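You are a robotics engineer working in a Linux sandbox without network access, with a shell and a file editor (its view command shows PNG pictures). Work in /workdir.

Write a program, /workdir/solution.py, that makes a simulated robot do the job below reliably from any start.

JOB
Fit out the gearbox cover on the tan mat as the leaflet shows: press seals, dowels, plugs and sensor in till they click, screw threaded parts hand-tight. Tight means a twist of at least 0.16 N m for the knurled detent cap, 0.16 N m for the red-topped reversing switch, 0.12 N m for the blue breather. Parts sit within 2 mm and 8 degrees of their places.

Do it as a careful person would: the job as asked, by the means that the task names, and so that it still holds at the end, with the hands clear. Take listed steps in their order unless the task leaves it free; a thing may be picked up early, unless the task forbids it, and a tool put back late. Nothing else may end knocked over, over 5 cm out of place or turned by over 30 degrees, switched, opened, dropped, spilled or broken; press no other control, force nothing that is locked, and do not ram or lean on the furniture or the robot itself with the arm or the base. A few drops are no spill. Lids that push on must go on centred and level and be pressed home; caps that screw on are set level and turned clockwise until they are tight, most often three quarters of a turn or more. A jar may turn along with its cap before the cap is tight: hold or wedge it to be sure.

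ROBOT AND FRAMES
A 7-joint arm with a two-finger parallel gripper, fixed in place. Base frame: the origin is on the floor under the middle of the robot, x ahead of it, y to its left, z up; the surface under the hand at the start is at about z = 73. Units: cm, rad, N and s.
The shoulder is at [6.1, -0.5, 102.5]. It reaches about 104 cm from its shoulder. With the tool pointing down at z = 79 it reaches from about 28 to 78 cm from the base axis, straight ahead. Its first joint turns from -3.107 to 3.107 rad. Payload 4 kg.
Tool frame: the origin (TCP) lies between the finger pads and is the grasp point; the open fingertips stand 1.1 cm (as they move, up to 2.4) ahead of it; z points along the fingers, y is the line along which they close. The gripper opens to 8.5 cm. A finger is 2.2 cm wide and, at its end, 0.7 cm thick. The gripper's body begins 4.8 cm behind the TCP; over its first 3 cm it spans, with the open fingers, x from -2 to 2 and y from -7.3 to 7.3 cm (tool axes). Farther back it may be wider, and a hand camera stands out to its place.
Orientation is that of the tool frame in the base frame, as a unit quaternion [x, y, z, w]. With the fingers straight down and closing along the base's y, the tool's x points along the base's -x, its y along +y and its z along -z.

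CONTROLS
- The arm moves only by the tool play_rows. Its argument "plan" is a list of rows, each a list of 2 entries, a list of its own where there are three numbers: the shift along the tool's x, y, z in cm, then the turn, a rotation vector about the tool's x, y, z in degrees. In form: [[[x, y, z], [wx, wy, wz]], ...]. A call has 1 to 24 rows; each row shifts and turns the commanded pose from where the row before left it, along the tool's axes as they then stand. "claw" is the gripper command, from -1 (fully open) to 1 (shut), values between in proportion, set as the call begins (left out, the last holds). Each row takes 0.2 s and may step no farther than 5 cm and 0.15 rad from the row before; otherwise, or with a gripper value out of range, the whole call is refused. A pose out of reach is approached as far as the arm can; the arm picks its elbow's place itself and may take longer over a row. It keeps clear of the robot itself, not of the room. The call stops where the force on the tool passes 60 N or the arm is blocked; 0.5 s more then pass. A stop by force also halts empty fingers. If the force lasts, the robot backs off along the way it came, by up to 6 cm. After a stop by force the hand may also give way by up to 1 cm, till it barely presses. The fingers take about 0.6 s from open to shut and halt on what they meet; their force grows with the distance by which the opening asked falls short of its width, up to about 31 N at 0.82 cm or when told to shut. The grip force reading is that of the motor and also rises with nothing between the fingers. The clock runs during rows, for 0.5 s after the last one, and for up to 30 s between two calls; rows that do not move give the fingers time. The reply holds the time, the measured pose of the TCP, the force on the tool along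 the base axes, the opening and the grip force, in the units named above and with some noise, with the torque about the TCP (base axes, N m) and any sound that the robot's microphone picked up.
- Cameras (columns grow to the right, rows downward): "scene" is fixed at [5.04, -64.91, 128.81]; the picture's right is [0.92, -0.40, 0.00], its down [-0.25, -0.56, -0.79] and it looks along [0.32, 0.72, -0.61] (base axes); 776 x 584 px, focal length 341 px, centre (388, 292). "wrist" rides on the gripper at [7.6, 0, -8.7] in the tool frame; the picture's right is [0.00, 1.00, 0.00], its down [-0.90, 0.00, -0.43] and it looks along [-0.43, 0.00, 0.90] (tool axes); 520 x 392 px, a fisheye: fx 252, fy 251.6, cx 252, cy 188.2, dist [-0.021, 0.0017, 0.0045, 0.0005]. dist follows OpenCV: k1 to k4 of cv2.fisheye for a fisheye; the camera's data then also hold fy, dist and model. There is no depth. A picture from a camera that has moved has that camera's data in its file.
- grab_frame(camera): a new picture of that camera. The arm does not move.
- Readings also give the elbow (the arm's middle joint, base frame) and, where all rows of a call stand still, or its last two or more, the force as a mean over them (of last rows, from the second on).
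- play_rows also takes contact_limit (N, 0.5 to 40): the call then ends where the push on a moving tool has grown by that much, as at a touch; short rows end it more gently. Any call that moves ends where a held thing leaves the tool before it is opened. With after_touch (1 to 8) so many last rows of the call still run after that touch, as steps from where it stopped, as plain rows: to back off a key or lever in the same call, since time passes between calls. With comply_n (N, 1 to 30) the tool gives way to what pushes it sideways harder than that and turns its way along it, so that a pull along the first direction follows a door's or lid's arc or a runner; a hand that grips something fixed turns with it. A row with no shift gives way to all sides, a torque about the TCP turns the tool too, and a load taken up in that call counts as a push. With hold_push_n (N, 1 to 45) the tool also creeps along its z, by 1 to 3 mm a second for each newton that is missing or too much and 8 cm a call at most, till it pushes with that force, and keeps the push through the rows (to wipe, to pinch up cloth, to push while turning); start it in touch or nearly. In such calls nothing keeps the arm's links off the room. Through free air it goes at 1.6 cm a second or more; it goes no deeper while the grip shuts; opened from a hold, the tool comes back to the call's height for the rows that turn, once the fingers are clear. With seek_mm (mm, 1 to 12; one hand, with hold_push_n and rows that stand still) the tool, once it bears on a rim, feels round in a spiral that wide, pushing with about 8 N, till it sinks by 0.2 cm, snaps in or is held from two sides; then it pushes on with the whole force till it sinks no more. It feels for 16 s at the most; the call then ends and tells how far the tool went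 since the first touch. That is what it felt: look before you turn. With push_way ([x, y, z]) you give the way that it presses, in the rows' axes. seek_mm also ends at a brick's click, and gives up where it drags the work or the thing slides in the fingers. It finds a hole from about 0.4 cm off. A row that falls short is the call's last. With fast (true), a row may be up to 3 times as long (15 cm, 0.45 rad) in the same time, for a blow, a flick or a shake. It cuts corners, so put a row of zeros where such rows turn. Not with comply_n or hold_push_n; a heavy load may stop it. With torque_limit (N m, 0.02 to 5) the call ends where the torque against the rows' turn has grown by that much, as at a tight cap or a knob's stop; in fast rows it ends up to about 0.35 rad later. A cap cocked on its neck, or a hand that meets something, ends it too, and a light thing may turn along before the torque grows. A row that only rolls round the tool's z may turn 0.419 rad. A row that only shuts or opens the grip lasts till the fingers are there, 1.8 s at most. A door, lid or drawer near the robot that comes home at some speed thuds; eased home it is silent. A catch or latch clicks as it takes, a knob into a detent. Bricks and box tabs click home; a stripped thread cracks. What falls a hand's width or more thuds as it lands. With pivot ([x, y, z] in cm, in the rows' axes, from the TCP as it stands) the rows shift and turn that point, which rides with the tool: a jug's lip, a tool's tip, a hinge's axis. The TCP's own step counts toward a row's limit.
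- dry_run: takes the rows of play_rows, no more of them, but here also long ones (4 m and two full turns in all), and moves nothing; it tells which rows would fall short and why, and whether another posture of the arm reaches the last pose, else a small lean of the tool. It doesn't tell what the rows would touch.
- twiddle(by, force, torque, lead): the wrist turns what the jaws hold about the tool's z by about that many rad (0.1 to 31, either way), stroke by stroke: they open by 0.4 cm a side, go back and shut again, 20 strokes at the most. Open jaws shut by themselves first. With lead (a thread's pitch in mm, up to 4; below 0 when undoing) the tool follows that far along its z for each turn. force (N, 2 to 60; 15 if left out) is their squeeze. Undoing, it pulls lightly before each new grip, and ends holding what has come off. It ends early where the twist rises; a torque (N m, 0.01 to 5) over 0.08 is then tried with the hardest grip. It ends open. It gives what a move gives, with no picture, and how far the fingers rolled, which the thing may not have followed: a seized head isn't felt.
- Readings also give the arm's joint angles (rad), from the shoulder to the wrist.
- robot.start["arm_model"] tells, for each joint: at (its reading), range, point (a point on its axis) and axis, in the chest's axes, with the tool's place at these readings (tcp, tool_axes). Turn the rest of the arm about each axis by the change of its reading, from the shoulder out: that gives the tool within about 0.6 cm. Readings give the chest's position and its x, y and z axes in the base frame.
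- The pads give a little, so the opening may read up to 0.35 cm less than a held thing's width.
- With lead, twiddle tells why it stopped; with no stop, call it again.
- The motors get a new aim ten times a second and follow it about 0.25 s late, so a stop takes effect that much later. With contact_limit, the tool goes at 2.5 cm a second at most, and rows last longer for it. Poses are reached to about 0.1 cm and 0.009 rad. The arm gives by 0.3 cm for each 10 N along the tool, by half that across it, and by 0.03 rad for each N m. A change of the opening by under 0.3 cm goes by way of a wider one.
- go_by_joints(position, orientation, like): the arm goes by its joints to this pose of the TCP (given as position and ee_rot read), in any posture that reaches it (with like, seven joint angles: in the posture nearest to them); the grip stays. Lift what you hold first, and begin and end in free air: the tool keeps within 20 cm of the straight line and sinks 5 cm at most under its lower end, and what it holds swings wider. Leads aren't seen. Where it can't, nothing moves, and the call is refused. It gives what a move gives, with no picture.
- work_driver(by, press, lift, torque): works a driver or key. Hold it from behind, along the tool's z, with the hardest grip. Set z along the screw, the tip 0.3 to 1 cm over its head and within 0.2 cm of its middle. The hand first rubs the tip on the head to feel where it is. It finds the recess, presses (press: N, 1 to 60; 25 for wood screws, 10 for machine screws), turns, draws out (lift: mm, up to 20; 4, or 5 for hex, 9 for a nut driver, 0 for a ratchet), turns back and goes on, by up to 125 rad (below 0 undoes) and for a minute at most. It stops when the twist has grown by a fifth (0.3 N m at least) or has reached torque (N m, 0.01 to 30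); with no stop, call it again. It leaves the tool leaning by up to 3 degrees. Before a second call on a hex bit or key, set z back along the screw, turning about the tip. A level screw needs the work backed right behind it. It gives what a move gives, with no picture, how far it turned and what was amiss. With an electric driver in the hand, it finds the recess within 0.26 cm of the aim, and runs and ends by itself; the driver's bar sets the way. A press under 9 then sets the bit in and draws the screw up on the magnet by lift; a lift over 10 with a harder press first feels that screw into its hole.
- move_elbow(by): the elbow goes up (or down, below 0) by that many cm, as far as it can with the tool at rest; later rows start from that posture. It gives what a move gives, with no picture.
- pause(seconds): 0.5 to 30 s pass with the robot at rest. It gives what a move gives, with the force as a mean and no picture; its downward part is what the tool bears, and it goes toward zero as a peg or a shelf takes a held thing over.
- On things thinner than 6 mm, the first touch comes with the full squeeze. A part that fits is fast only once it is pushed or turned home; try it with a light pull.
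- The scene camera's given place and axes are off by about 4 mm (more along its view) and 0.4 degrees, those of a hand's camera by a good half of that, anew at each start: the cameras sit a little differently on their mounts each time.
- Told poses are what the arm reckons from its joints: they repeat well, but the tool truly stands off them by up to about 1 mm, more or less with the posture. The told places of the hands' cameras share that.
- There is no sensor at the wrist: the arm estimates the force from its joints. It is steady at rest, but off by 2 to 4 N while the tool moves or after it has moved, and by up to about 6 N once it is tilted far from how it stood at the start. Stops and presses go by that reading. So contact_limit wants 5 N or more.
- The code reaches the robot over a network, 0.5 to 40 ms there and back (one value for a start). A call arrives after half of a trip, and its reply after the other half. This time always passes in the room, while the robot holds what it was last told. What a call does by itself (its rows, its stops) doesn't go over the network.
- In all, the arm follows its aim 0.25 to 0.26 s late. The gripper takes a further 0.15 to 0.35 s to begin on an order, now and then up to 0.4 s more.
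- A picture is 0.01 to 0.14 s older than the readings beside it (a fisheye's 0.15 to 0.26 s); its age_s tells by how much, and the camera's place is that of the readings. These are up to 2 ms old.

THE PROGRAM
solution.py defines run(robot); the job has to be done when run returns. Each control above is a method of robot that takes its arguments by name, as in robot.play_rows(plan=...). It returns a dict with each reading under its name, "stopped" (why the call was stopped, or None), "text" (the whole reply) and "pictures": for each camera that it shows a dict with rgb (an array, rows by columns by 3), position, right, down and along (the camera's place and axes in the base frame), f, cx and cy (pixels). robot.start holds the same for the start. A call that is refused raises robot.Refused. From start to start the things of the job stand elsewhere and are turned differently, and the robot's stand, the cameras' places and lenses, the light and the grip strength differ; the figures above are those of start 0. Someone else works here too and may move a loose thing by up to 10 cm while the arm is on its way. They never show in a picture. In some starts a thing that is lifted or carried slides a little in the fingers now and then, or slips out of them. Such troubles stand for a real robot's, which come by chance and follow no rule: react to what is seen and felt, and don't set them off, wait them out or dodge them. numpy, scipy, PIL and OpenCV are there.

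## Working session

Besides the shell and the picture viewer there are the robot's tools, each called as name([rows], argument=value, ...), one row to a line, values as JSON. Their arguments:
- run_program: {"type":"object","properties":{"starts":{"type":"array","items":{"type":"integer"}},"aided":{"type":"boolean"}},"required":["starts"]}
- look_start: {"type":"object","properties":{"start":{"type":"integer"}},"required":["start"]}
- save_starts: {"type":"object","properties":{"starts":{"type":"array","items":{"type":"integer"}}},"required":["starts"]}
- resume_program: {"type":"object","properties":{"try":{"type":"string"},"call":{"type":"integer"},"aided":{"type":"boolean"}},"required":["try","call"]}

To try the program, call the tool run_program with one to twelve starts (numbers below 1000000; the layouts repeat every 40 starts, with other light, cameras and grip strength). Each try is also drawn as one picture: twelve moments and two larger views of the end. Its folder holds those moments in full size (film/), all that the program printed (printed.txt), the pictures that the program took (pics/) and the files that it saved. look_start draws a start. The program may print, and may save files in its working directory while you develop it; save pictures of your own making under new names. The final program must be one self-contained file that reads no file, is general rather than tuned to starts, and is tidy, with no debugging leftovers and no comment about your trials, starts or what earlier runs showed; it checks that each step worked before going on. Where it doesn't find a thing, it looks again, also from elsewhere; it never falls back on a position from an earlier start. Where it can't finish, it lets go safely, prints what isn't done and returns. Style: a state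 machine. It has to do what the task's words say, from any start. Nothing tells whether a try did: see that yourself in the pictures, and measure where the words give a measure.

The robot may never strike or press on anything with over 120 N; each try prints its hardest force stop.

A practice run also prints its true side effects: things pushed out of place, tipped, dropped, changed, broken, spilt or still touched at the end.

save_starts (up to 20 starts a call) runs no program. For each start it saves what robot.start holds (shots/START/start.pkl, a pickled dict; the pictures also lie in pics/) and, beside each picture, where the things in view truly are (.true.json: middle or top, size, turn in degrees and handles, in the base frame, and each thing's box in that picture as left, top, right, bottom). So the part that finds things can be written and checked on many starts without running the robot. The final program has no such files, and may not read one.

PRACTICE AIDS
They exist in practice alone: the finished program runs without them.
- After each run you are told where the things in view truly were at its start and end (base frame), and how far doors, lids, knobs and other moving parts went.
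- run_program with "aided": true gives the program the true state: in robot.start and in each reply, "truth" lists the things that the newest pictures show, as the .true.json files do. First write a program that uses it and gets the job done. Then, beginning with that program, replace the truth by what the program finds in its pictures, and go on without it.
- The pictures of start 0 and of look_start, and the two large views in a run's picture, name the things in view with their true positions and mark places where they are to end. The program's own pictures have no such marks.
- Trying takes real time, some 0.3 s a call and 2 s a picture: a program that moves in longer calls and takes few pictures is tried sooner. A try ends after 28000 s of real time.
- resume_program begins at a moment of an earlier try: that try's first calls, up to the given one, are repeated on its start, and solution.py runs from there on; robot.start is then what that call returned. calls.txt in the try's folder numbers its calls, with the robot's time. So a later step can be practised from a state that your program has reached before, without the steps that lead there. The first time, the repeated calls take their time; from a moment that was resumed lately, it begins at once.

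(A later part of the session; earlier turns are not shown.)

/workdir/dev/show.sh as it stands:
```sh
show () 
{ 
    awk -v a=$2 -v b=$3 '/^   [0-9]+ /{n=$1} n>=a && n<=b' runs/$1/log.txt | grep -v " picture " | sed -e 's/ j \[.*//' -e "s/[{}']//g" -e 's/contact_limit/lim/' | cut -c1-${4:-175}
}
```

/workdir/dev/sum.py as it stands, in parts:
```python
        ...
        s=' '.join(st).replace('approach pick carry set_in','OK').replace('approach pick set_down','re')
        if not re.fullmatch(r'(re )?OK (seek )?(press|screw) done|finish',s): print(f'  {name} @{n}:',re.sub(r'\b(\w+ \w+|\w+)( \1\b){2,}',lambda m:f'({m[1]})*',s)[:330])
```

run_program(starts=[10,19,53,58,64,61,66,67,78,45,51,77], aided=true)

```text
start 10: the program ran to its end; ended at 999 s after 493 calls; force stops 0; side effects: none; picture: runs/017_start10/film.png
truly, at the start (base frame, cm): large ball bearing middle [48.3, 72.4, 73.8], turned -34.0 degrees; small ball bearing middle [65.7, 10.0, 73.7], turned -28.0 degrees; detent plunger middle [68.1, 1.6, 74.9], turned -98.0 degrees; green detent spring middle [39.3, 33.6, 74.3], turned -77.0 degrees; large oil seal middle [27.9, 52.5, 73.6], turned 6.0 degrees; small oil seal middle [58.0, 15.8, 73.6], turned -146.0 degrees; hollow dowel middle [42.1, 27.3, 74.1], turned -63.0 degrees; hollow dowel middle [45.5, 22.6, 74.1], turned -10.0 degrees; yellow port plug middle [33.8, 60.6, 73.8], turned -23.0 degrees; yellow port plug middle [33.5, 37.1, 73.8], turned -178.0 degrees; yellow port plug middle [46.0, 60.4, 73.8], turned -68.0 degrees; knurled detent cap middle [43.7, 53.4, 74.3], turned -36.0 degrees; black speed sensor middle [49.8, 25.1, 75.2], turned 172.0 degrees; red-topped reversing switch middle [81.8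, 18.7, 74.6], turned 114.0 degrees; blue breather middle [78.0, 14.7, 74.7], turned -157.0 degrees; bronze planet bush middle [15.6, 58.0, 74.2], turned 170.0 degrees
truly, at the end (base frame, cm): large ball bearing middle [52.0, 43.3, 77.0], turned -64.0 degrees; small ball bearing middle [59.4, 40.4, 76.9], turned -1.0 degrees; large oil seal middle [52.1, 43.3, 77.5], turned -17.0 degrees; small oil seal middle [59.4, 40.4, 77.5], turned -158.0 degrees; hollow dowel middle [45.0, 41.8, 77.3], turned -54.0 degrees; hollow dowel middle [71.2, 32.0, 77.3], turned -8.0 degrees; yellow port plug middle [48.9, 37.6, 77.3], turned -46.0 degrees; yellow port plug middle [58.3, 45.8, 77.3], turned -164.0 degrees; yellow port plug middle [53.2, 34.5, 77.3], turned -132.0 degrees; knurled detent cap middle [64.9, 37.2, 79.2], turned -42.0 degrees; black speed sensor middle [58.8, 32.5, 78.6], turned -45.0 degrees; red-topped reversing switch middle [62.4, 25.3, 78.4], turned 151.0 degrees; blue breather middle [65.9, 30.8, 78.8], turned -153.0 degrees; gearbox cover leaflet middle [74.3, 51.0, 86.3], turned -47.0 degrees
All parts are fitted.

start 19: the program ran to its end; ended at 983 s after 463 calls; force stops 0; side effects: none; picture: runs/017_start19/film.png
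truly, at the start (base frame, cm): large ball bearing middle [56.9, 55.3, 73.8], turned -80.0 degrees; small ball bearing middle [96.7, 9.6, 73.7], turned -5.0 degrees; detent plunger middle [50.2, 20.7, 74.9], turned -143.0 degrees; green detent spring middle [56.0, 41.6, 74.3], turned -122.0 degrees; large oil seal middle [39.1, 37.2, 73.6], turned 118.0 degrees; small oil seal middle [72.9, -7.3, 73.6], turned 120.0 degrees; hollow dowel middle [48.0, 13.1, 74.1], turned 114.0 degrees; hollow dowel middle [80.8, 1.8, 74.1], turned 39.0 degrees; yellow port plug middle [46.7, 23.6, 73.8], turned -128.0 degrees; yellow port plug middle [53.8, 46.3, 73.8], turned -47.0 degrees; yellow port plug middle [59.1, 3.7, 73.8], turned 4.0 degrees; knurled detent cap middle [48.5, 35.1, 74.3], turned -23.0 degrees; black speed sensor middle [62.7, 10.1, 75.2], turned -31.0 degrees; red-topped reversing switch middle [65.0, -2.5, 74.6], turned -175.0 degrees; blue breather middle [75.2, 8.4, 74.1], turned -104.0 degrees; bronze planet bush middle [22.6, 43.8, 74.2], turned 170.0 degrees
truly, at the end (base frame, cm): large ball bearing middle [59.1, 29.1, 77.0], turned -115.0 degrees; small ball bearing middle [66.4, 26.3, 76.9], turned -43.0 degrees; large oil seal middle [59.1, 29.1, 77.5], turned 98.0 degrees; small oil seal middle [66.5, 26.3, 77.5], turned 136.0 degrees; hollow dowel middle [52.1, 27.6, 77.3], turned 126.0 degrees; hollow dowel middle [78.3, 17.9, 77.3], turned 52.0 degrees; yellow port plug middle [65.3, 31.7, 77.3], turned -102.0 degrees; yellow port plug middle [60.2, 20.4, 77.3], turned -101.0 degrees; yellow port plug middle [56.0, 23.5, 77.3], turned 23.0 degrees; knurled detent cap middle [72.0, 23.0, 79.2], turned -46.0 degrees; black speed sensor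 middle [65.9, 18.4, 78.6], turned -45.0 degrees; red-topped reversing switch middle [69.4, 11.2, 78.4], turned -164.0 degrees; blue breather middle [73.0, 16.7, 78.8], turned 148.0 degrees; gearbox cover leaflet middle [81.3, 37.4, 86.3], turned -47.0 degrees
All parts are fitted.

start 53: the program ran to its end; ended at 2588 s after 1087 calls; force stops 0; side effects: none; picture: runs/017_start53/film.png
truly, at the start (base frame, cm): large ball bearing middle [42.9, 40.9, 73.8], turned 5.0 degrees; small ball bearing middle [70.9, 1.1, 73.7], turned -85.0 degrees; detent plunger middle [79.0, 11.8, 74.9], turned 105.0 degrees; green detent spring middle [47.7, 31.2, 74.3], turned -160.0 degrees; large oil seal middle [62.9, 64.5, 73.6], turned -148.0 degrees; small oil seal middle [84.1, -2.8, 73.6], turned -46.0 degrees; hollow dowel middle [41.4, 49.5, 74.1], turned -37.0 degrees; hollow dowel middle [87.5, 1.3, 74.1], turned 107.0 degrees; yellow port plug middle [51.7, 27.3, 73.8], turned 177.0 degrees; yellow port plug middle [32.0, 39.7, 73.8], turned 32.0 degrees; yellow port plug middle [52.8, 55.3, 73.8], turned 26.0 degrees; knurled detent cap middle [39.7, 31.1, 74.3], turned 97.0 degrees; black speed sensor middle [56.6, 19.8, 75.2], turned 57.0 degrees; red-topped reversing switch middle [68.2, 12.9, 74.6], turned -141.0 degrees; blue breather middle [78.7, 1.1, 74.7], turned 127.0 degrees
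truly, at the end (base frame, cm): large ball bearing middle [62.7, 32.6, 77.0], turned -15.0 degrees; small ball bearing middle [70.0, 29.9, 76.9], turned -61.0 degrees; detent plunger middle [75.5, 26.5, 78.1], turned 169.0 degrees; green detent spring middle [75.5, 26.5, 78.5], turned 151.0 degrees; large oil seal middle [62.7, 32.7, 77.5], turned 159.0 degrees; small oil seal middle [70.0, 29.8, 77.5], turned -49.0 degrees; hollow dowel middle [55.7, 31.2, 77.3], turned -61.0 degrees; hollow dowel middle [81.8, 21.4, 77.3], turned 137.0 degrees; yellow port plug middle [68.9, 35.2, 77.3], turned 147.0 degrees; yellow port plug middle [59.5, 27.0, 77.3], turned -4.0 degrees; yellow port plug middle [63.8, 23.9, 77.3], turned -32.0 degrees; knurled detent cap middle [46.6, 36.1, 74.3], turned -3.0 degrees; black speed sensor middle [69.4, 21.9, 78.6], turned -45.0 degrees; red-topped reversing switch middle [73.0, 14.7, 78.4], turned -180.0 degrees; blue breather middle [76.5, 20.2, 79.3], turned -31.0 degrees; gearbox cover leaflet middle [84.1, 41.9, 86.3], turned -43.0 degrees
Not done: knurled detent cap (detent): it took too many tries.
Not done: blue breather (vent): it took too many tries.

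start 58: the program ran to its end; ended at 1228 s after 625 calls; force stops 0; side effects: none; picture: runs/017_start58/film.png
truly, at the start (base frame, cm): large ball bearing middle [37.9, 53.3, 73.8], turned -41.0 degrees; small ball bearing middle [94.0, 14.0, 73.7], turned -25.0 degrees; detent plunger middle [79.8, -1.5, 74.9], turned -27.0 degrees; green detent spring middle [35.7, 33.8, 74.3], turned -130.0 degrees; large oil seal middle [52.0, 57.7, 73.6], turned -175.0 degrees; small oil seal middle [62.1, 2.5, 73.6], turned -4.0 degrees; hollow dowel middle [47.5, 46.9, 74.1], turned -37.0 degrees; hollow dowel middle [35.6, 24.1, 74.1], turned 20.0 degrees; yellow port plug middle [49.0, 38.6, 73.8], turned 145.0 degrees; yellow port plug middle [32.6, 43.8, 73.8], turned 107.0 degrees; yellow port plug middle [37.8, 38.9, 73.8], turned 22.0 degrees; knurled detent cap middle [37.4, 28.9, 74.3], turned -80.0 degrees; black speed sensor middle [58.8, 14.5, 75.2], turned -93.0 degrees; red-topped reversing switch middle [76.5, 2.5, 74.6], turned -133.0 degrees; blue breather middle [86.4, 14.2, 74.7], turned 93.0 degrees
truly, at the end (base frame, cm): large ball bearing middle [55.6, 32.7, 77.0], turned -129.0 degrees; small ball bearing middle [63.0, 29.9, 76.9], turned -20.0 degrees; large oil seal middle [55.6, 32.7, 77.5], turned 168.0 degrees; small oil seal middle [62.9, 29.8, 77.5], turned 1.0 degrees; hollow dowel middle [48.3, 31.5, 77.9], turned -30.0 degrees; hollow dowel middle [74.8, 21.4, 77.4], turned 98.0 degrees; yellow port plug middle [56.7, 23.9, 77.3], turned 8.0 degrees; yellow port plug middle [52.5, 27.0, 77.3], turned 80.0 degrees; yellow port plug middle [61.8, 35.2, 77.3], turned 32.0 degrees; knurled detent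 cap middle [68.5, 26.6, 79.2], turned -115.0 degrees; black speed sensor middle [62.4, 21.9, 78.6], turned -44.0 degrees; red-topped reversing switch middle [65.9, 14.7, 78.4], turned -102.0 degrees; blue breather middle [69.4, 20.2, 78.8], turned 90.0 degrees; gearbox cover leaflet middle [77.2, 40.1, 86.3], turned -43.0 degrees
Not done: hollow dowel (dowel 1): it took too many tries.

start 64: the program ran to its end; ended at 988 s after 491 calls; force stops 0; side effects: none; picture: runs/017_start64/film.png
truly, at the start (base frame, cm): large ball bearing middle [26.5, 28.5, 73.8], turned -21.0 degrees; small ball bearing middle [54.3, -3.5, 73.7], turned 101.0 degrees; detent plunger middle [39.8, 7.6, 74.9], turned 86.0 degrees; green detent spring middle [55.6, 3.8, 74.3], turned 124.0 degrees; large oil seal middle [38.0, 36.2, 73.6], turned -60.0 degrees; small oil seal middle [66.3, -14.8, 73.6], turned -136.0 degrees; hollow dowel middle [40.2, 42.5, 74.1], turned -178.0 degrees; hollow dowel middle [43.5, 12.6, 74.1], turned 87.0 degrees; yellow port plug middle [45.1, 46.4, 73.8], turned -36.0 degrees; yellow port plug middle [33.8, 14.0, 73.8], turned -40.0 degrees; yellow port plug middle [35.6, 19.1, 73.8], turned -36.0 degrees; knurled detent cap middle [32.5, 25.4, 74.3], turned -42.0 degrees; black speed sensor middle [79.9, 6.4, 75.2], turned -1.0 degrees; red-topped reversing switch middle [89.6, 15.2, 74.6], turned -15.0 degrees; blue breather middle [79.8, -3.6, 74.7], turned 131.0 degrees; planet gear middle [21.6, 48.4, 74.2], turned 42.0 degrees
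truly, at the end (base frame, cm): large ball bearing middle [48.5, 25.6, 77.0], turned 1.0 degrees; small ball bearing middle [55.8, 22.8, 76.9], turned 128.0 degrees; large oil seal middle [48.5, 25.6, 77.5], turned -78.0 degrees; small oil seal middle [55.9, 22.8, 77.5], turned 130.0 degrees; hollow dowel middle [67.7, 14.3, 77.3], turned 141.0 degrees; hollow dowel middle [41.5, 24.1, 77.3], turned 102.0 degrees; yellow port plug middle [49.6, 16.8, 77.3], turned -170.0 degrees; yellow port plug middle [45.4, 19.9, 77.3], turned -40.0 degrees; yellow port plug middle [54.7, 28.1, 77.3], turned -10.0 degrees; knurled detent cap middle [61.4, 19.5, 79.2], turned -59.0 degrees; black speed sensor middle [55.3, 14.8, 78.6], turned -45.0 degrees; red-topped reversing switch middle [58.8, 7.6, 78.4], turned -112.0 degrees; blue breather middle [62.4, 13.1, 78.8], turned 9.0 degrees; gearbox cover leaflet middle [69.7, 34.3, 86.3], turned -45.0 degrees
All parts are fitted.

start 61: the program ran to its end; ended at 873 s after 404 calls; force stops 0; side effects: none; picture: runs/017_start61/film.png
truly, at the start (base frame, cm): large ball bearing middle [40.6, 49.2, 73.8], turned -58.0 degrees; small ball bearing middle [52.6, -15.3, 73.7], turned 54.0 degrees; detent plunger middle [46.5, 3.3, 74.9], turned -1.0 degrees; green detent spring middle [51.5, 36.9, 74.3], turned 37.0 degrees; large oil seal middle [68.4, 45.5, 73.6], turned -130.0 degrees; small oil seal middle [41.0, 20.9, 73.6], turned -44.0 degrees; hollow dowel middle [63.9, 38.5, 74.1], turned -128.0 degrees; hollow dowel middle [40.9, -4.1, 74.1], turned 83.0 degrees; yellow port plug middle [39.5, 29.6, 73.8], turned 163.0 degrees; yellow port plug middle [40.4, 37.3, 73.8], turned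 -117.0 degrees; yellow port plug middle [51.3, 50.4, 73.8], turned 147.0 degrees; knurled detent cap middle [56.5, 37.2, 74.3], turned -108.0 degrees; black speed sensor middle [70.2, -14.2, 75.2], turned 80.0 degrees; red-topped reversing switch middle [42.3, 9.5, 74.6], turned 54.0 degrees; blue breather middle [36.4, 9.5, 74.7], turned 163.0 degrees; gearbox cover leaflet middle [78.6, 18.5, 86.3], turned -90.0 degrees
truly, at the end (base frame, cm): large ball bearing middle [57.4, 23.8, 77.0], turned -87.0 degrees; small ball bearing middle [60.6, 16.6, 76.9], turned 91.0 degrees; large oil seal middle [57.4, 23.8, 77.5], turned -158.0 degrees; small oil seal middle [60.6, 16.6, 77.5], turned -60.0 degrees; hollow dowel middle [51.4, 27.7, 77.3], turned -133.0 degrees; hollow dowel middle [63.0, 2.3, 77.3], turned 97.0 degrees; yellow port plug middle [63.6, 21.2, 77.3], turned 144.0 degrees; yellow port plug middle [51.2, 22.0, 77.3], turned -140.0 degrees; yellow port plug middle [52.0, 16.8, 77.3], turned 179.0 degrees; knurled detent cap middle [62.2, 10.4, 79.2], turned -126.0 degrees; black speed sensor middle [54.6, 11.4, 78.6], turned -90.0 degrees; red-topped reversing switch middle [52.0, 3.8, 78.4], turned 71.0 degrees; blue breather middle [58.4, 5.2, 78.8], turned 156.0 degrees; gearbox cover leaflet middle [78.6, 18.5, 86.3], turned -90.0 degrees
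All parts are fitted.

start 66: the program ran to its end; ended at 1079 s after 551 calls; force stops 0; side effects: none; picture: runs/017_start66/film.png
truly, at the start (base frame, cm): large ball bearing middle [49.0, 66.6, 73.8], turned 150.0 degrees; small ball bearing middle [42.4, 27.0, 73.7], turned -74.0 degrees; detent plunger middle [64.1, 5.1, 74.9], turned 128.0 degrees; green detent spring middle [65.2, 20.8, 74.3], turned 17.0 degrees; large oil seal middle [38.3, 59.0, 73.6], turned 1.0 degrees; small oil seal middle [71.9, 11.3, 73.6], turned -47.0 degrees; hollow dowel middle [44.4, 32.5, 74.1], turned 122.0 degrees; hollow dowel middle [62.9, 17.3, 74.1], turned 157.0 degrees; yellow port plug middle [33.0, 41.9, 73.8], turned -149.0 degrees; yellow port plug middle [25.3, 50.3, 73.8], turned 37.0 degrees; yellow port plug middle [53.7, 20.9, 73.8], turned -56.0 degrees; knurled detent cap middle [34.4, 49.0, 74.3], turned -35.0 degrees; black speed sensor middle [49.2, 30.9, 75.2], turned -74.0 degrees; red-topped reversing switch middle [88.8, 25.5, 74.6], turned 119.0 degrees; blue breather middle [64.8, 12.9, 74.7], turned -123.0 degrees; bronze planet bush middle [15.6, 58.0, 74.2], turned 170.0 degrees
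truly, at the end (base frame, cm): large ball bearing middle [52.1, 43.2, 77.0], turned 104.0 degrees; small ball bearing middle [59.4, 40.4, 76.9], turned -43.0 degrees; large oil seal middle [52.1, 43.3, 77.5], turned -17.0 degrees; small oil seal middle [59.4, 40.4, 77.5], turned -23.0 degrees; hollow dowel middle [45.1, 41.8, 77.3], turned 128.0 degrees; hollow dowel middle [71.2, 32.0, 77.3], turned 172.0 degrees; yellow port plug middle [58.3, 45.8, 77.3], turned -151.0 degrees; yellow port plug middle [48.9, 37.6, 77.3], turned 8.0 degrees; yellow port plug middle [53.2, 34.5, 77.3], turned -87.0 degrees; knurled detent cap middle [64.9, 37.2, 79.2], turned -62.0 degrees; black speed sensor middle [58.8, 32.5, 78.6], turned -46.0 degrees; red-topped reversing switch middle [62.4, 25.3, 78.4], turned 150.0 degrees; blue breather middle [65.9, 30.8, 78.8], turned -102.0 degrees; gearbox cover leaflet middle [74.7, 51.1, 86.3], turned -44.0 degrees
All parts are fitted.

start 67: the program ran to its end; ended at 942 s after 432 calls; force stops 0; side effects: none; picture: runs/017_start67/film.png
truly, at the start (base frame, cm): large ball bearing middle [30.4, 37.8, 73.8], turned 68.0 degrees; small ball bearing middle [54.9, 5.5, 73.7], turned 16.0 degrees; detent plunger middle [41.9, 16.4, 74.9], turned -3.0 degrees; green detent spring middle [36.6, 25.1, 74.3], turned -61.0 degrees; large oil seal middle [25.0, 54.7, 73.6], turned 167.0 degrees; small oil seal middle [60.1, 0.7, 73.6], turned -165.0 degrees; hollow dowel middle [38.3, 42.7, 74.1], turned -124.0 degrees; hollow dowel middle [71.0, 14.6, 74.1], turned 34.0 degrees; yellow port plug middle [30.7, 47.5, 73.8], turned 43.0 degrees; yellow port plug middle [20.7, 42.0, 73.8], turned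 -4.0 degrees; yellow port plug middle [43.6, 22.4, 73.8], turned 102.0 degrees; knurled detent cap middle [35.9, 55.3, 74.3], turned -87.0 degrees; black speed sensor middle [30.5, 24.1, 75.2], turned 52.0 degrees; red-topped reversing switch middle [47.0, 13.8, 74.6], turned 176.0 degrees; blue breather middle [71.2, 6.2, 74.7], turned -1.0 degrees; bronze planet bush middle [8.5, 50.9, 74.2], turned 170.0 degrees
truly, at the end (base frame, cm): large ball bearing middle [44.9, 36.2, 77.0], turned 56.0 degrees; small ball bearing middle [52.3, 33.4, 76.9], turned 49.0 degrees; large oil seal middle [45.0, 36.2, 77.5], turned 95.0 degrees; small oil seal middle [52.3, 33.4, 77.5], turned -161.0 degrees; hollow dowel middle [38.0, 34.7, 77.3], turned -129.0 degrees; hollow dowel middle [64.2, 24.9, 77.3], turned 104.0 degrees; yellow port plug middle [51.2, 38.7, 77.3], turned 52.0 degrees; yellow port plug middle [41.9, 30.5, 77.3], turned -36.0 degrees; yellow port plug middle [46.1, 27.4, 77.3], turned 45.0 degrees; knurled detent cap middle [57.8, 30.1, 79.2], turned -113.0 degrees; black speed sensor middle [51.8, 25.4, 78.6], turned -45.0 degrees; red-topped reversing switch middle [55.3, 18.2, 78.4], turned -153.0 degrees; blue breather middle [58.8, 23.7, 78.8], turned 24.0 degrees; gearbox cover leaflet middle [67.5, 44.0, 86.3], turned -46.0 degrees
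All parts are fitted.

start 78: the program ran to its end; ended at 888 s after 442 calls; force stops 0; side effects: none; picture: runs/017_start78/film.png
truly, at the start (base frame, cm): large ball bearing middle [36.7, 51.1, 73.8], turned -71.0 degrees; small ball bearing middle [49.2, 25.8, 73.7], turned 93.0 degrees; detent plunger middle [55.4, 20.6, 74.9], turned 54.0 degrees; green detent spring middle [59.0, 22.6, 74.3], turned 12.0 degrees; large oil seal middle [39.5, 73.2, 73.6], turned -30.0 degrees; small oil seal middle [83.5, 29.0, 73.6], turned 70.0 degrees; hollow dowel middle [36.9, 64.0, 74.1], turned -123.0 degrees; hollow dowel middle [62.0, 10.2, 74.1], turned 31.0 degrees; yellow port plug middle [46.2, 59.9, 73.8], turned 5.0 degrees; yellow port plug middle [26.0, 46.2, 73.8], turned 134.0 degrees; yellow port plug middle [39.8, 58.7, 73.8], turned -123.0 degrees; knurled detent cap middle [42.3, 32.9, 74.3], turned -101.0 degrees; black speed sensor middle [65.6, 13.8, 75.2], turned -11.0 degrees; red-topped reversing switch middle [76.8, 17.0, 74.6], turned 177.0 degrees; blue breather middle [60.1, 17.4, 74.7], turned -171.0 degrees
truly, at the end (base frame, cm): large ball bearing middle [48.5, 46.8, 77.0], turned -127.0 degrees; small ball bearing middle [55.9, 44.0, 76.9], turned 115.0 degrees; large oil seal middle [48.5, 46.8, 77.5], turned -59.0 degrees; small oil seal middle [55.9, 44.0, 77.5], turned 48.0 degrees; hollow dowel middle [67.7, 35.6, 77.3], turned -158.0 degrees; hollow dowel middle [41.5, 45.3, 77.3], turned 72.0 degrees; yellow port plug middle [49.6, 38.0, 77.3], turned -84.0 degrees; yellow port plug middle [54.7, 49.3, 77.3], turned 125.0 degrees; yellow port plug middle [45.4, 41.1, 77.3], turned -138.0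 degrees; knurled detent cap middle [61.4, 40.7, 79.2], turned -100.0 degrees; black speed sensor middle [55.3, 36.1, 78.6], turned -45.0 degrees; red-topped reversing switch middle [58.8, 28.8, 78.4], turned -144.0 degrees; blue breather middle [62.4, 34.4, 78.8], turned -135.0 degrees; gearbox cover leaflet middle [69.0, 57.7, 86.3], turned -45.0 degrees
All parts are fitted.

start 45: the program ran to its end; ended at 931 s after 449 calls; force stops 0; side effects: none; picture: runs/017_start45/film.png
truly, at the start (base frame, cm): large ball bearing middle [46.4, 41.2, 73.8], turned 157.0 degrees; small ball bearing middle [53.6, 4.4, 73.7], turned -133.0 degrees; detent plunger middle [61.3, 0.4, 74.9], turned -70.0 degrees; green detent spring middle [72.4, -3.4, 74.3], turned -79.0 degrees; large oil seal middle [39.7, 47.1, 73.6], turned -5.0 degrees; small oil seal middle [71.2, -11.6, 73.6], turned 170.0 degrees; hollow dowel middle [48.8, 12.0, 74.1], turned 180.0 degrees; hollow dowel middle [64.7, -4.9, 74.1], turned -43.0 degrees; yellow port plug middle [38.0, 22.4, 73.8], turned -143.0 degrees; yellow port plug middle [42.5, 16.9, 73.8], turned 127.0 degrees; yellow port plug middle [32.7, 40.5, 73.8], turned -120.0 degrees; knurled detent cap middle [28.1, 36.1, 74.3], turned 171.0 degrees; black speed sensor middle [66.6, 1.6, 75.2], turned -129.0 degrees; red-topped reversing switch middle [84.9, 13.3, 74.6], turned 66.0 degrees; blue breather middle [88.1, 6.9, 74.7], turned 70.0 degrees
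truly, at the end (base frame, cm): large ball bearing middle [52.1, 29.1, 77.0], turned 142.0 degrees; small ball bearing middle [59.4, 26.3, 76.9], turned -110.0 degrees; large oil seal middle [52.0, 29.1, 77.5], turned -26.0 degrees; small oil seal middle [59.4, 26.3, 77.5], turned 57.0 degrees; hollow dowel middle [71.2, 17.9, 77.4], turned 163.0 degrees; hollow dowel middle [45.1, 27.7, 77.3], turned 3.0 degrees; yellow port plug middle [58.3, 31.7, 77.3], turned -119.0 degrees; yellow port plug middle [48.9, 23.5, 77.3], turned 131.0 degrees; yellow port plug middle [53.2, 20.4, 77.3], turned 174.0 degrees; knurled detent cap middle [64.9, 23.0, 79.2], turned 133.0 degrees; black speed sensor middle [58.8, 18.4, 78.6], turned -45.0 degrees; red-topped reversing switch middle [62.4, 11.2, 78.4], turned 17.0 degrees; blue breather middle [65.9, 16.7, 78.8], turned 56.0 degrees; gearbox cover leaflet middle [73.2, 37.9, 86.3], turned -45.0 degrees
All parts are fitted.

start 51: the program ran to its end; ended at 888 s after 418 calls; force stops 0; side effects: none; picture: runs/017_start51/film.png
truly, at the start (base frame, cm): large ball bearing middle [27.8, 39.8, 73.8], turned -19.0 degrees; small ball bearing middle [39.9, 15.9, 73.7], turned 44.0 degrees; detent plunger middle [56.2, 12.5, 74.9], turned 168.0 degrees; green detent spring middle [27.4, 27.0, 74.3], turned 41.0 degrees; large oil seal middle [36.8, 44.6, 73.6], turned -147.0 degrees; small oil seal middle [64.6, 4.7, 73.6], turned 39.0 degrees; hollow dowel middle [30.1, 25.0, 74.1], turned 16.0 degrees; hollow dowel middle [33.6, 19.6, 74.1], turned -12.0 degrees; yellow port plug middle [15.7, 33.6, 73.8], turned 28.0 degrees; yellow port plug middle [20.3, 42.0, 73.8], turned 54.0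 degrees; yellow port plug middle [31.4, 15.9, 73.8], turned 47.0 degrees; knurled detent cap middle [23.3, 32.0, 74.3], turned 0.0 degrees; black speed sensor middle [42.0, 9.9, 75.2], turned 31.0 degrees; red-topped reversing switch middle [54.6, -6.5, 74.6], turned -25.0 degrees; blue breather middle [48.3, 5.5, 74.7], turned -97.0 degrees; gearbox cover leaflet middle [62.2, 41.6, 86.3], turned -45.0 degrees
truly, at the end (base frame, cm): large ball bearing middle [41.5, 32.6, 77.0], turned -32.0 degrees; small ball bearing middle [48.8, 29.9, 76.9], turned 6.0 degrees; large oil seal middle [41.4, 32.7, 77.5], turned 154.0 degrees; small oil seal middle [48.8, 29.8, 77.5], turned 87.0 degrees; hollow dowel middle [34.5, 31.2, 77.3], turned 16.0 degrees; hollow dowel middle [60.6, 21.4, 77.4], turned -27.0 degrees; yellow port plug middle [42.6, 23.9, 77.3], turned -58.0 degrees; yellow port plug middle [38.3, 27.0, 77.3], turned 23.0 degrees; yellow port plug middle [47.7, 35.2, 77.3], turned 84.0 degrees; knurled detent cap middle [54.3, 26.6, 79.2], turned -5.0 degrees; black speed sensor middle [48.2, 21.9, 78.6], turned -45.0 degrees; red-topped reversing switch middle [51.8, 14.7, 78.4], turned 26.0 degrees; blue breather middle [55.3, 20.2, 78.8], turned -76.0 degrees; gearbox cover leaflet middle [62.2, 41.6, 86.3], turned -45.0 degrees
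All parts are fitted.

start 77: the program ran to its end; ended at 969 s after 457 calls; force stops 0; side effects: none; picture: runs/017_start77/film.png
truly, at the start (base frame, cm): large ball bearing middle [49.5, 69.2, 73.8], turned 137.0 degrees; small ball bearing middle [63.8, 13.8, 73.7], turned -118.0 degrees; detent plunger middle [41.8, 34.5, 74.9], turned 144.0 degrees; green detent spring middle [74.2, 16.7, 74.3], turned 13.0 degrees; large oil seal middle [23.1, 59.2, 73.6], turned -56.0 degrees; small oil seal middle [67.4, 6.7, 73.6], turned -27.0 degrees; hollow dowel middle [43.7, 56.0, 74.1], turned 52.0 degrees; hollow dowel middle [76.0, 19.7, 74.1], turned -141.0 degrees; yellow port plug middle [42.1, 28.4, 73.8], turned -177.0 degrees; yellow port plug middle [33.3, 60.1, 73.8], turned 72.0 degrees; yellow port plug middle [55.8, 13.5, 73.8], turned 114.0 degrees; knurled detent cap middle [47.4, 75.8, 74.3], turned -19.0 degrees; black speed sensor middle [48.5, 23.7, 75.2], turned 98.0 degrees; red-topped reversing switch middle [82.2, 22.7, 74.6], turned -98.0 degrees; blue breather middle [58.6, 18.8, 74.7], turned -85.0 degrees
truly, at the end (base frame, cm): large ball bearing middle [48.5, 46.8, 77.0], turned 152.0 degrees; small ball bearing middle [55.8, 43.9, 76.9], turned -77.0 degrees; large oil seal middle [48.5, 46.8, 77.5], turned -114.0 degrees; small oil seal middle [55.9, 44.0, 77.5], turned -124.0 degrees; hollow dowel middle [67.7, 35.5, 77.3], turned -8.0 degrees; hollow dowel middle [41.5, 45.3, 77.3], turned -99.0 degrees; yellow port plug middle [54.7, 49.3, 77.3], turned -154.0 degrees; yellow port plug middle [49.6, 38.0, 77.3], turned 4.0 degrees; yellow port plug middle [45.4, 41.1, 77.3], turned 146.0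 degrees; knurled detent cap middle [61.4, 40.7, 79.2], turned -44.0 degrees; black speed sensor middle [55.3, 36.1, 78.6], turned -45.0 degrees; red-topped reversing switch middle [58.8, 28.8, 78.4], turned -85.0 degrees; blue breather middle [62.4, 34.4, 78.8], turned -67.0 degrees; gearbox cover leaflet middle [71.2, 54.4, 86.3], turned -43.0 degrees
All parts are fitted.
```

```bash
cd /workdir; cp solution.py dev/good_017.py; sed -i "s/(press|screw) done|finish/(start_thread screw )?press done|finish/" dev/sum.py; python dev/sum.py 'runs/017_*'
```

```text
== 017_start10 find_cover survey
  knurled detent cap/detent @179: approach pick search OK start_thread screw press done
  red-topped reversing switch/switch @275: re lost search re OK start_thread screw press done
== 017_start19 find_cover survey
  small ball bearing/small @60: approach search re OK press done
  blue breather/vent @230: approach inspect re inspect OK seek start_thread screw press done
== 017_start45 find_cover survey
  hollow dowel/dowel 1 @299: approach pick search OK seek press done
== 017_start51 find_cover survey
  knurled detent cap/detent @170: approach pick search OK start_thread screw press done
== 017_start53 find_cover survey
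  large oil seal/large @70: re approach pick carry lost search OK press done
  knurled detent cap/detent @231: approach pick carry lost search approach inspect OK seek take_out set_down OK seek take_out set_down OK seek take_out set_down OK seek take_out set_down OK seek take_out set_down OK seek take_out set_down OK seek take_out set_down OK seek take_out set_down OK seek take_out set_down OK seek take_out set_down approach <GAVE UP it 
  blue breather/vent @492: OK start_thread screw !blocked@517 !blocked@518 retake take_out set_down OK seek start_thread screw retake take_out set_down OK seek start_thread screw !blocked@591 !blocked@592 retake take_out lost search re lost search re lost search re lost search re !blocked@712 lost search re !blocked@739 lost search re lost search re lost 
  hollow dowel/dowel 2 @943: approach pick carry lost search re inspect OK seek press done
== 017_start58 find_cover survey
  hollow dowel/dowel 1 @314: OK press retake take_out lost search (re re)* re approach <GAVE UP it took too many tries>
== 017_start61 find_cover survey
== 017_start64 find_cover survey
  blue breather/vent @196: approach pick search approach inspect re lost search approach inspect re inspect OK seek start_thread screw press done
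== 017_start66 find_cover survey
  large ball bearing/large @24: re OK seek take_out set_down OK press done
  small ball bearing/small @89: approach pick lost search OK press done
  small oil seal/small @162: OK press retake take_out set_down OK press done
  yellow port plug/port 1 @460: approach pick search OK press done
== 017_start67 find_cover survey
  black speed sensor/sensor @242: approach search approach inspect re inspect OK press done
== 017_start77 find_cover survey
  large oil seal/large @84: approach inspect OK press done
== 017_start78 find_cover survey
```

```bash
cd /workdir && . dev/show.sh; show 017_start53 231 300 190 | grep -v "claw: -1.0" | cut -c1-190; echo ......; show 017_start53 500 530 200
```

```text
  TRUTH done [75.5, 26.6, 78.5] yaw -169.0 tilt 0 z [77.2, 79.8] from bore [-0.05  0.05]
next_step green detent spring/detent sw 0 tilt 6
approach knurled detent cap/detent sw 0 tilt 6
   232 t372 11 claw: -0.08 p[39.21, 30.69, 82.56] f[2, 1, -2] w4.56 g0.1 
pick knurled detent cap/detent sw -0 tilt 7
  part [39.73 31.18 73.  ] axis [0. 0. 1.] q 2.05 grip cost 0.24 w 3.08 open 4.6 tilt 7
   234 t373 1 claw: -0.08 p[39.32, 30.71, 80.54] f[0, -1, 0] w4.56 g0.0 
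   235 t374 1  p[39.41, 31.0, 78.77] f[0, 0, 1] w4.56 g0.1 
   236 t375 5 lim: 10 p[39.67, 31.09, 76.6] f[2, 1, 1] w4.56 g0.0 
   237 t377 3 claw: 1.0 p[39.71, 31.06, 76.62] f[1, 1, 0] w3.08 g38.9 
   238 t378 4  p[39.72, 31.14, 79.61] f[2, 0, -1] w3.08 g38.8 
carry knurled detent cap/detent sw -0 tilt 7
  TRUTH carry [39.7, 31.2, 77.4] yaw 97.0 tilt 0 z [76.0, 78.7] from bore [-35.85   4.65] in hand off [-0.06 -0.06 -0.07]
   240 t381 18  p[63.56, 28.11, 84.02] f[0, 0, 0] w0.0 g27.8 stopped in row 13: the held thing left the tool; the commanded pose is now the measured one
lost knurled detent cap/detent sw 2 tilt 7
  TRUTH lost [48.9, 27.6, 74.3] yaw 166.0 tilt 180 z [73.0, 75.7] from bore [-26.65   1.05] in hand off [-14.01  -6.57   5.82]
   242 t383 5  p[63.47, 28.14, 84.02] f[0, 0, -1] w0.0 g28.4 
   243 t383 1  p[63.41, 28.14, 87.03] f[2, -1, -2] w0.0 g28.1 
search knurled detent cap/detent sw 2 tilt 7
  missing [] odd [(knurled dete, [48.9, 27.6, 74.4], [0.0, 0.0, -1.0], 5532, 4270)]
approach knurled detent cap/detent sw 91 tilt 12
  TRUE [([48.9, 27.6, 74.3], 180)]
inspect knurled detent cap/detent sw 91 tilt 12
  missing [] odd []
approach knurled detent cap/detent sw 63 tilt 13
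  TRUE [([48.9, 27.6, 74.3], 180)]
   262 t431 5  p[44.72, 16.16, 104.14] f[0, -1, -1] w8.48 g0.1 
   263 t435 go_by_joints  p[44.7, 15.98, 103.96] f[1, 1, -1] w8.48 g0.1 
   264 t437 8 claw: -0.08 p[48.05, 27.59, 82.64] f[2, 1, -1] w4.6 g0.1 
pick knurled detent cap/detent sw -30 tilt 7
  part [48.94 27.59 73.  ] axis [0. 0. 1.] q 1.13 grip cost 0.55 w 3.08 open 4.6 tilt 7
   266 t439 1 claw: -0.08 p[48.35, 27.55, 80.52] f[2, -2, 0] w4.6 g0.1 
   267 t439 1  p[48.57, 27.59, 78.74] f[2, 0, 0] w4.6 g0.0 
   268 t441 5 lim: 10 p[48.8, 27.65, 76.66] f[3, 0, 0] w4.6 g0.0 
   269 t442 1  p[48.91, 27.56, 76.56] f[3, -1, 1] w4.6 g0.2 
   270 t442 1  p[48.74, 27.54, 76.57] f[2, 0, 1] w4.6 g0.1 
   271 t443 1  p[48.8, 27.53, 76.57] f[2, -1, 0] w4.6 g0.0 
   272 t444 3 claw: 1.0 p[48.85, 27.55, 76.63] f[2, 0, 0] w3.0 g38.8 
   273 t446 4  p[48.84, 27.58, 79.67] f[1, 1, -3] w3.0 g39.1 
carry knurled detent cap/detent sw -30 tilt 7
  TRUTH carry [48.9, 27.6, 77.4] yaw 167.0 tilt 180 z [76.0, 78.7] from bore [-26.65   1.05] in hand off [-0.03 -0.02 -0.01]
   275 t449 15  p[75.5, 26.62, 86.06] f[1, 1, -2] w3.0 g38.7 
set_in knurled detent cap/detent sw -0 tilt 7
  TRUTH set_in [75.6, 26.7, 83.8] yaw -175.0 tilt 180 z [82.4, 85.1] from bore [0.05 0.15] in hand off [ 0.04 -0.04 -0.02]
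   277 t451 5 lim: 8 p[75.5, 26.49, 83.88] f[1, 0, -1] w3.0 g38.8 
   278 t453 16 lim: 6 p[75.49, 26.54, 83.68] f[2, 1, 0] w3.0 g38.6 stopped in row 7: TOUCH
   279 t470 2 hold_push_n: 9, seek_mm: 6 p[75.11, 27.12, 83.68] f[1, -2, 7] w3.0 g39.2 the tool went since the first touch: [-0.38, 0.57, 0.02]
take_out knurled detent cap/detent sw -0 tilt 7
  TRUTH take_out [75.2, 27.2, 81.4] yaw -175.0 tilt 179 z [80.0, 82.7] from bore [-0.35  0.65] in hand off [ 0.01 -0.04  0.  ]
   281 t472 7 lim: 20 p[74.9, 27.31, 85.39] f[3, 0, -4] w3.0 g38.5 
set_down knurled detent cap/detent sw -1 tilt 7
  TRUTH set_down [75.0, 27.4, 83.1] yaw -175.0 tilt 180 z [81.7, 84.4] from bore [-0.55  0.85] in hand off [ 0.03 -0.05  0.01]
   283 t476 15  p[46.57, 35.94, 79.19] f[2, -1, -2] w3.0 g39.2 
   284 t477 4 lim: 8 p[46.64, 36.04, 77.19] f[1, -1, -2] w3.0 g38.9 
   285 t479 8 lim: 5 p[46.7, 36.09, 76.65] f[1, 0, 2] w3.0 g39.1 
   286 t481 3 claw: 0.01 p[46.67, 36.08, 76.51] f[2, 0, -1] w4.24 g0.0 
   287 t482 3  p[46.45, 35.71, 80.44] f[0, 1, -1] w4.24 g0.0 
approach knurled detent cap/detent sw 15 tilt 7
   288 t484 5 claw: -0.08 p[46.04, 35.51, 82.6] f[0, -1, -1] w4.64 g0.0 
pick knurled detent cap/detent sw 0 tilt 7
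  part [46.75 36.22 73.  ] axis [0. 0. 1.] q 1.37 grip cost 0.24 w 3.08 open 4.6 tilt 7
   290 t485 1 claw: -0.08 p[46.37, 35.85, 80.56] f[0, 0, 0] w4.64 g0.1 
   291 t486 1  p[46.48, 35.94, 78.79] f[2, 1, -2] w4.64 g0.0 
   292 t487 5 lim: 10 p[46.58, 36.15, 76.5] f[0, 0, 1] w4.64 g0.1 
   293 t488 1  p[46.72, 36.16, 76.63] f[0, 0, 0] w4.64 g0.1 
   294 t489 1  p[46.65, 36.19, 76.63] f[0, 0, -1] w4.64 g0.1 
   295 t490 3 claw: 1.0 p[46.68, 36.15, 76.61] f[0, -1, -1] w3.08 g38.7 
   296 t492 4  p[46.6, 36.18, 79.59] f[1, 0, -2] w3.08 g38.6 
carry knurled detent cap/detent sw 0 tilt 7
  TRUTH carry [46.6, 36.2, 77.3] yaw -139.0 tilt 180 z [76.0, 78.7] from bore [-28.95   9.65] in hand off [-0.09 -0.01  0.02]
   298 t495 16  p[75.45, 26.37, 86.14] f[1, 0, -1] w3.08 g39.0 
set_in knurled detent cap/detent sw -0 tilt 7
  TRUTH set_in [75.5, 26.4, 83.8] yaw -161.0 tilt 180 z [82.5, 85.2] from bore [-0.05 -0.15] in hand off [-0.06 -0.01  0.07]
   300 t497 5 lim: 8 p[75.43, 26.56, 83.87] f[1, 0, 0] w3.08 g38.4 
......
   500 t902 1  p[78.56, 1.01, 77.45] f[1, 0, 0] w4.0 g0.0 
   501 t904 3 claw: 1.0 p[78.57, 1.01, 77.47] f[0, 0, 0] w2.44 g39.1 
   502 t905 4  p[78.56, 0.93, 80.46] f[2, 0, -2] w2.44 g39.0 
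carry blue breather/vent sw 0 tilt 5
  TRUTH carry [78.7, 1.0, 77.7] yaw 126.0 tilt 0 z [76.0, 79.4] from bore [  2.17 -19.18] in hand off [ 0.05 -0.07 -0.01]
   504 t908 11  p[76.48, 20.19, 85.17] f[2, -1, -2] w2.44 g38.8 
set_in blue breather/vent sw -0 tilt 5
  TRUTH set_in [76.6, 20.2, 82.4] yaw 141.0 tilt 0 z [80.7, 84.1] from bore [0.07 0.02] in hand off [0.04 0.02 0.  ]
   506 t910 5 lim: 8 p[76.46, 20.22, 83.02] f[0, 0, -1] w2.44 g38.7 
   507 t910 1  p[76.48, 20.23, 83.17] f[0, 0, -2] w2.44 g38.8 
   508 t911 1  p[76.49, 20.05, 82.98] f[0, -1, -2] w2.44 g38.8 
   509 t912 1  p[76.42, 20.26, 83.0] f[1, -2, -1] w2.44 g38.8 
   510 t914 9 lim: 6 p[76.4, 20.18, 82.04] f[-1, -1, 3] w2.44 g39.3 
start_thread blue breather/vent sw 0 tilt 5
   511 t916 7 hold_push_n: 6 p[76.44, 20.19, 81.96] f[2, 2, 6] w2.48 g39.1 
   512 t919 11 lim: 12 p[76.52, 20.26, 81.98] f[4, 3, -11] w2.44 g38.4 
screw blue breather/vent sw -70 tilt 2
   513 t983 twiddle by: 24.0, lead: 1.5, torque: 0.17 p[76.56, 20.46, 82.09] f[1, 0, -2] w3.64 g0.1 fingers rolled: 9.093 | strokes: 6
   514 t1043 twiddle by: 24.0, lead: 1.5, torque: 0.17 p[76.53, 20.3, 82.05] f[2, 1, 0] w3.64 g0.1 fingers rolled: 4.747 | strokes: 9
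   515 t1066 twiddle by: 24.0, lead: 1.5, torque: 0.17 p[76.52, 20.26, 82.11] f[0, 1, 0] w2.48 g38.2 fingers rolled: 1.553 | strokes: 5 | stopped: the arm has no room for the strokes
   516 t1067 3  p[76.53, 20.26, 82.11] f[1, 0, 0] w2.48 g38.7 
   517 t1068 3  p[76.45, 20.24, 82.17] f[5, 0, -4] w2.48 g39.0 stopped in row 3: the arm was blocked; the commanded pose is now the measured one
   518 t1070 3  p[76.42, 20.24, 82.17] f[5, 1, -5] w2.48 g38.5 stopped in row 3: the arm was blocked; the commanded pose is now the measured one
retake blue breather/vent sw 150 tilt -3
  TRUTH retake [76.5, 20.2, 78.9] yaw 11.0 tilt 0 z [77.2, 80.6] from bore [-0.03  0.02]
   520 t1071 1 claw: 0.19 p[75.53, 20.0, 85.12] f[2, 1, -3] w3.44 g0.0 
   521 t1073 8 lim: 8 p[76.55, 20.31, 82.14] f[2, 0, 0] w3.44 g0.1 
   522 t1144 twiddle by: -24.0, lead: -1.5 p[76.54, 20.18, 82.49] f[2, 0, 0] w3.64 g0.1 fingers rolled: -12.741 | strokes: 5
   523 t1163 twiddle by: -24.0, lead: -1.5 p[76.35, 20.28, 83.1] f[1, 0, -1] w2.48 g38.2 fingers rolled: -2.967 | strokes: 2 | stopped: it has come off its thread and is still held
   524 t1164 3 claw: 1.0 p[76.34, 20.27, 83.08] f[1, 0, -1] w2.48 g38.5 
take_out blue breather/vent sw 151 tilt -2
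  TRUTH take_out [76.5, 20.3, 79.8] yaw -138.0 tilt 3 z [78.0, 81.6] from bore [-0.03  0.12] in hand off [0.13 0.05 0.52]
   526 t1166 6 lim: 20 p[75.66, 19.96, 85.2] f[1, 1, -3] w2.48 g38.8 
set_down blue breather/vent sw 151 tilt -2
  TRUTH set_down [75.8, 19.9, 81.9] yaw -138.0 tilt 4 z [80.2, 83.7] from bore [-0.73 -0.28] in hand off [ 0.12 -0.03  0.54]
   528 t1171 24  p[71.9, 1.93, 80.88] f[1, 0, -1] w2.48 g38.6 
   529 t1172 2  p[71.63, 0.75, 79.95] f[2, 1, -1] w2.48 g38.8 
   530 t1174 4 lim: 8 p[71.54, 0.61, 78.04] f[0, 0, 0] w2.48 g38.8 
```

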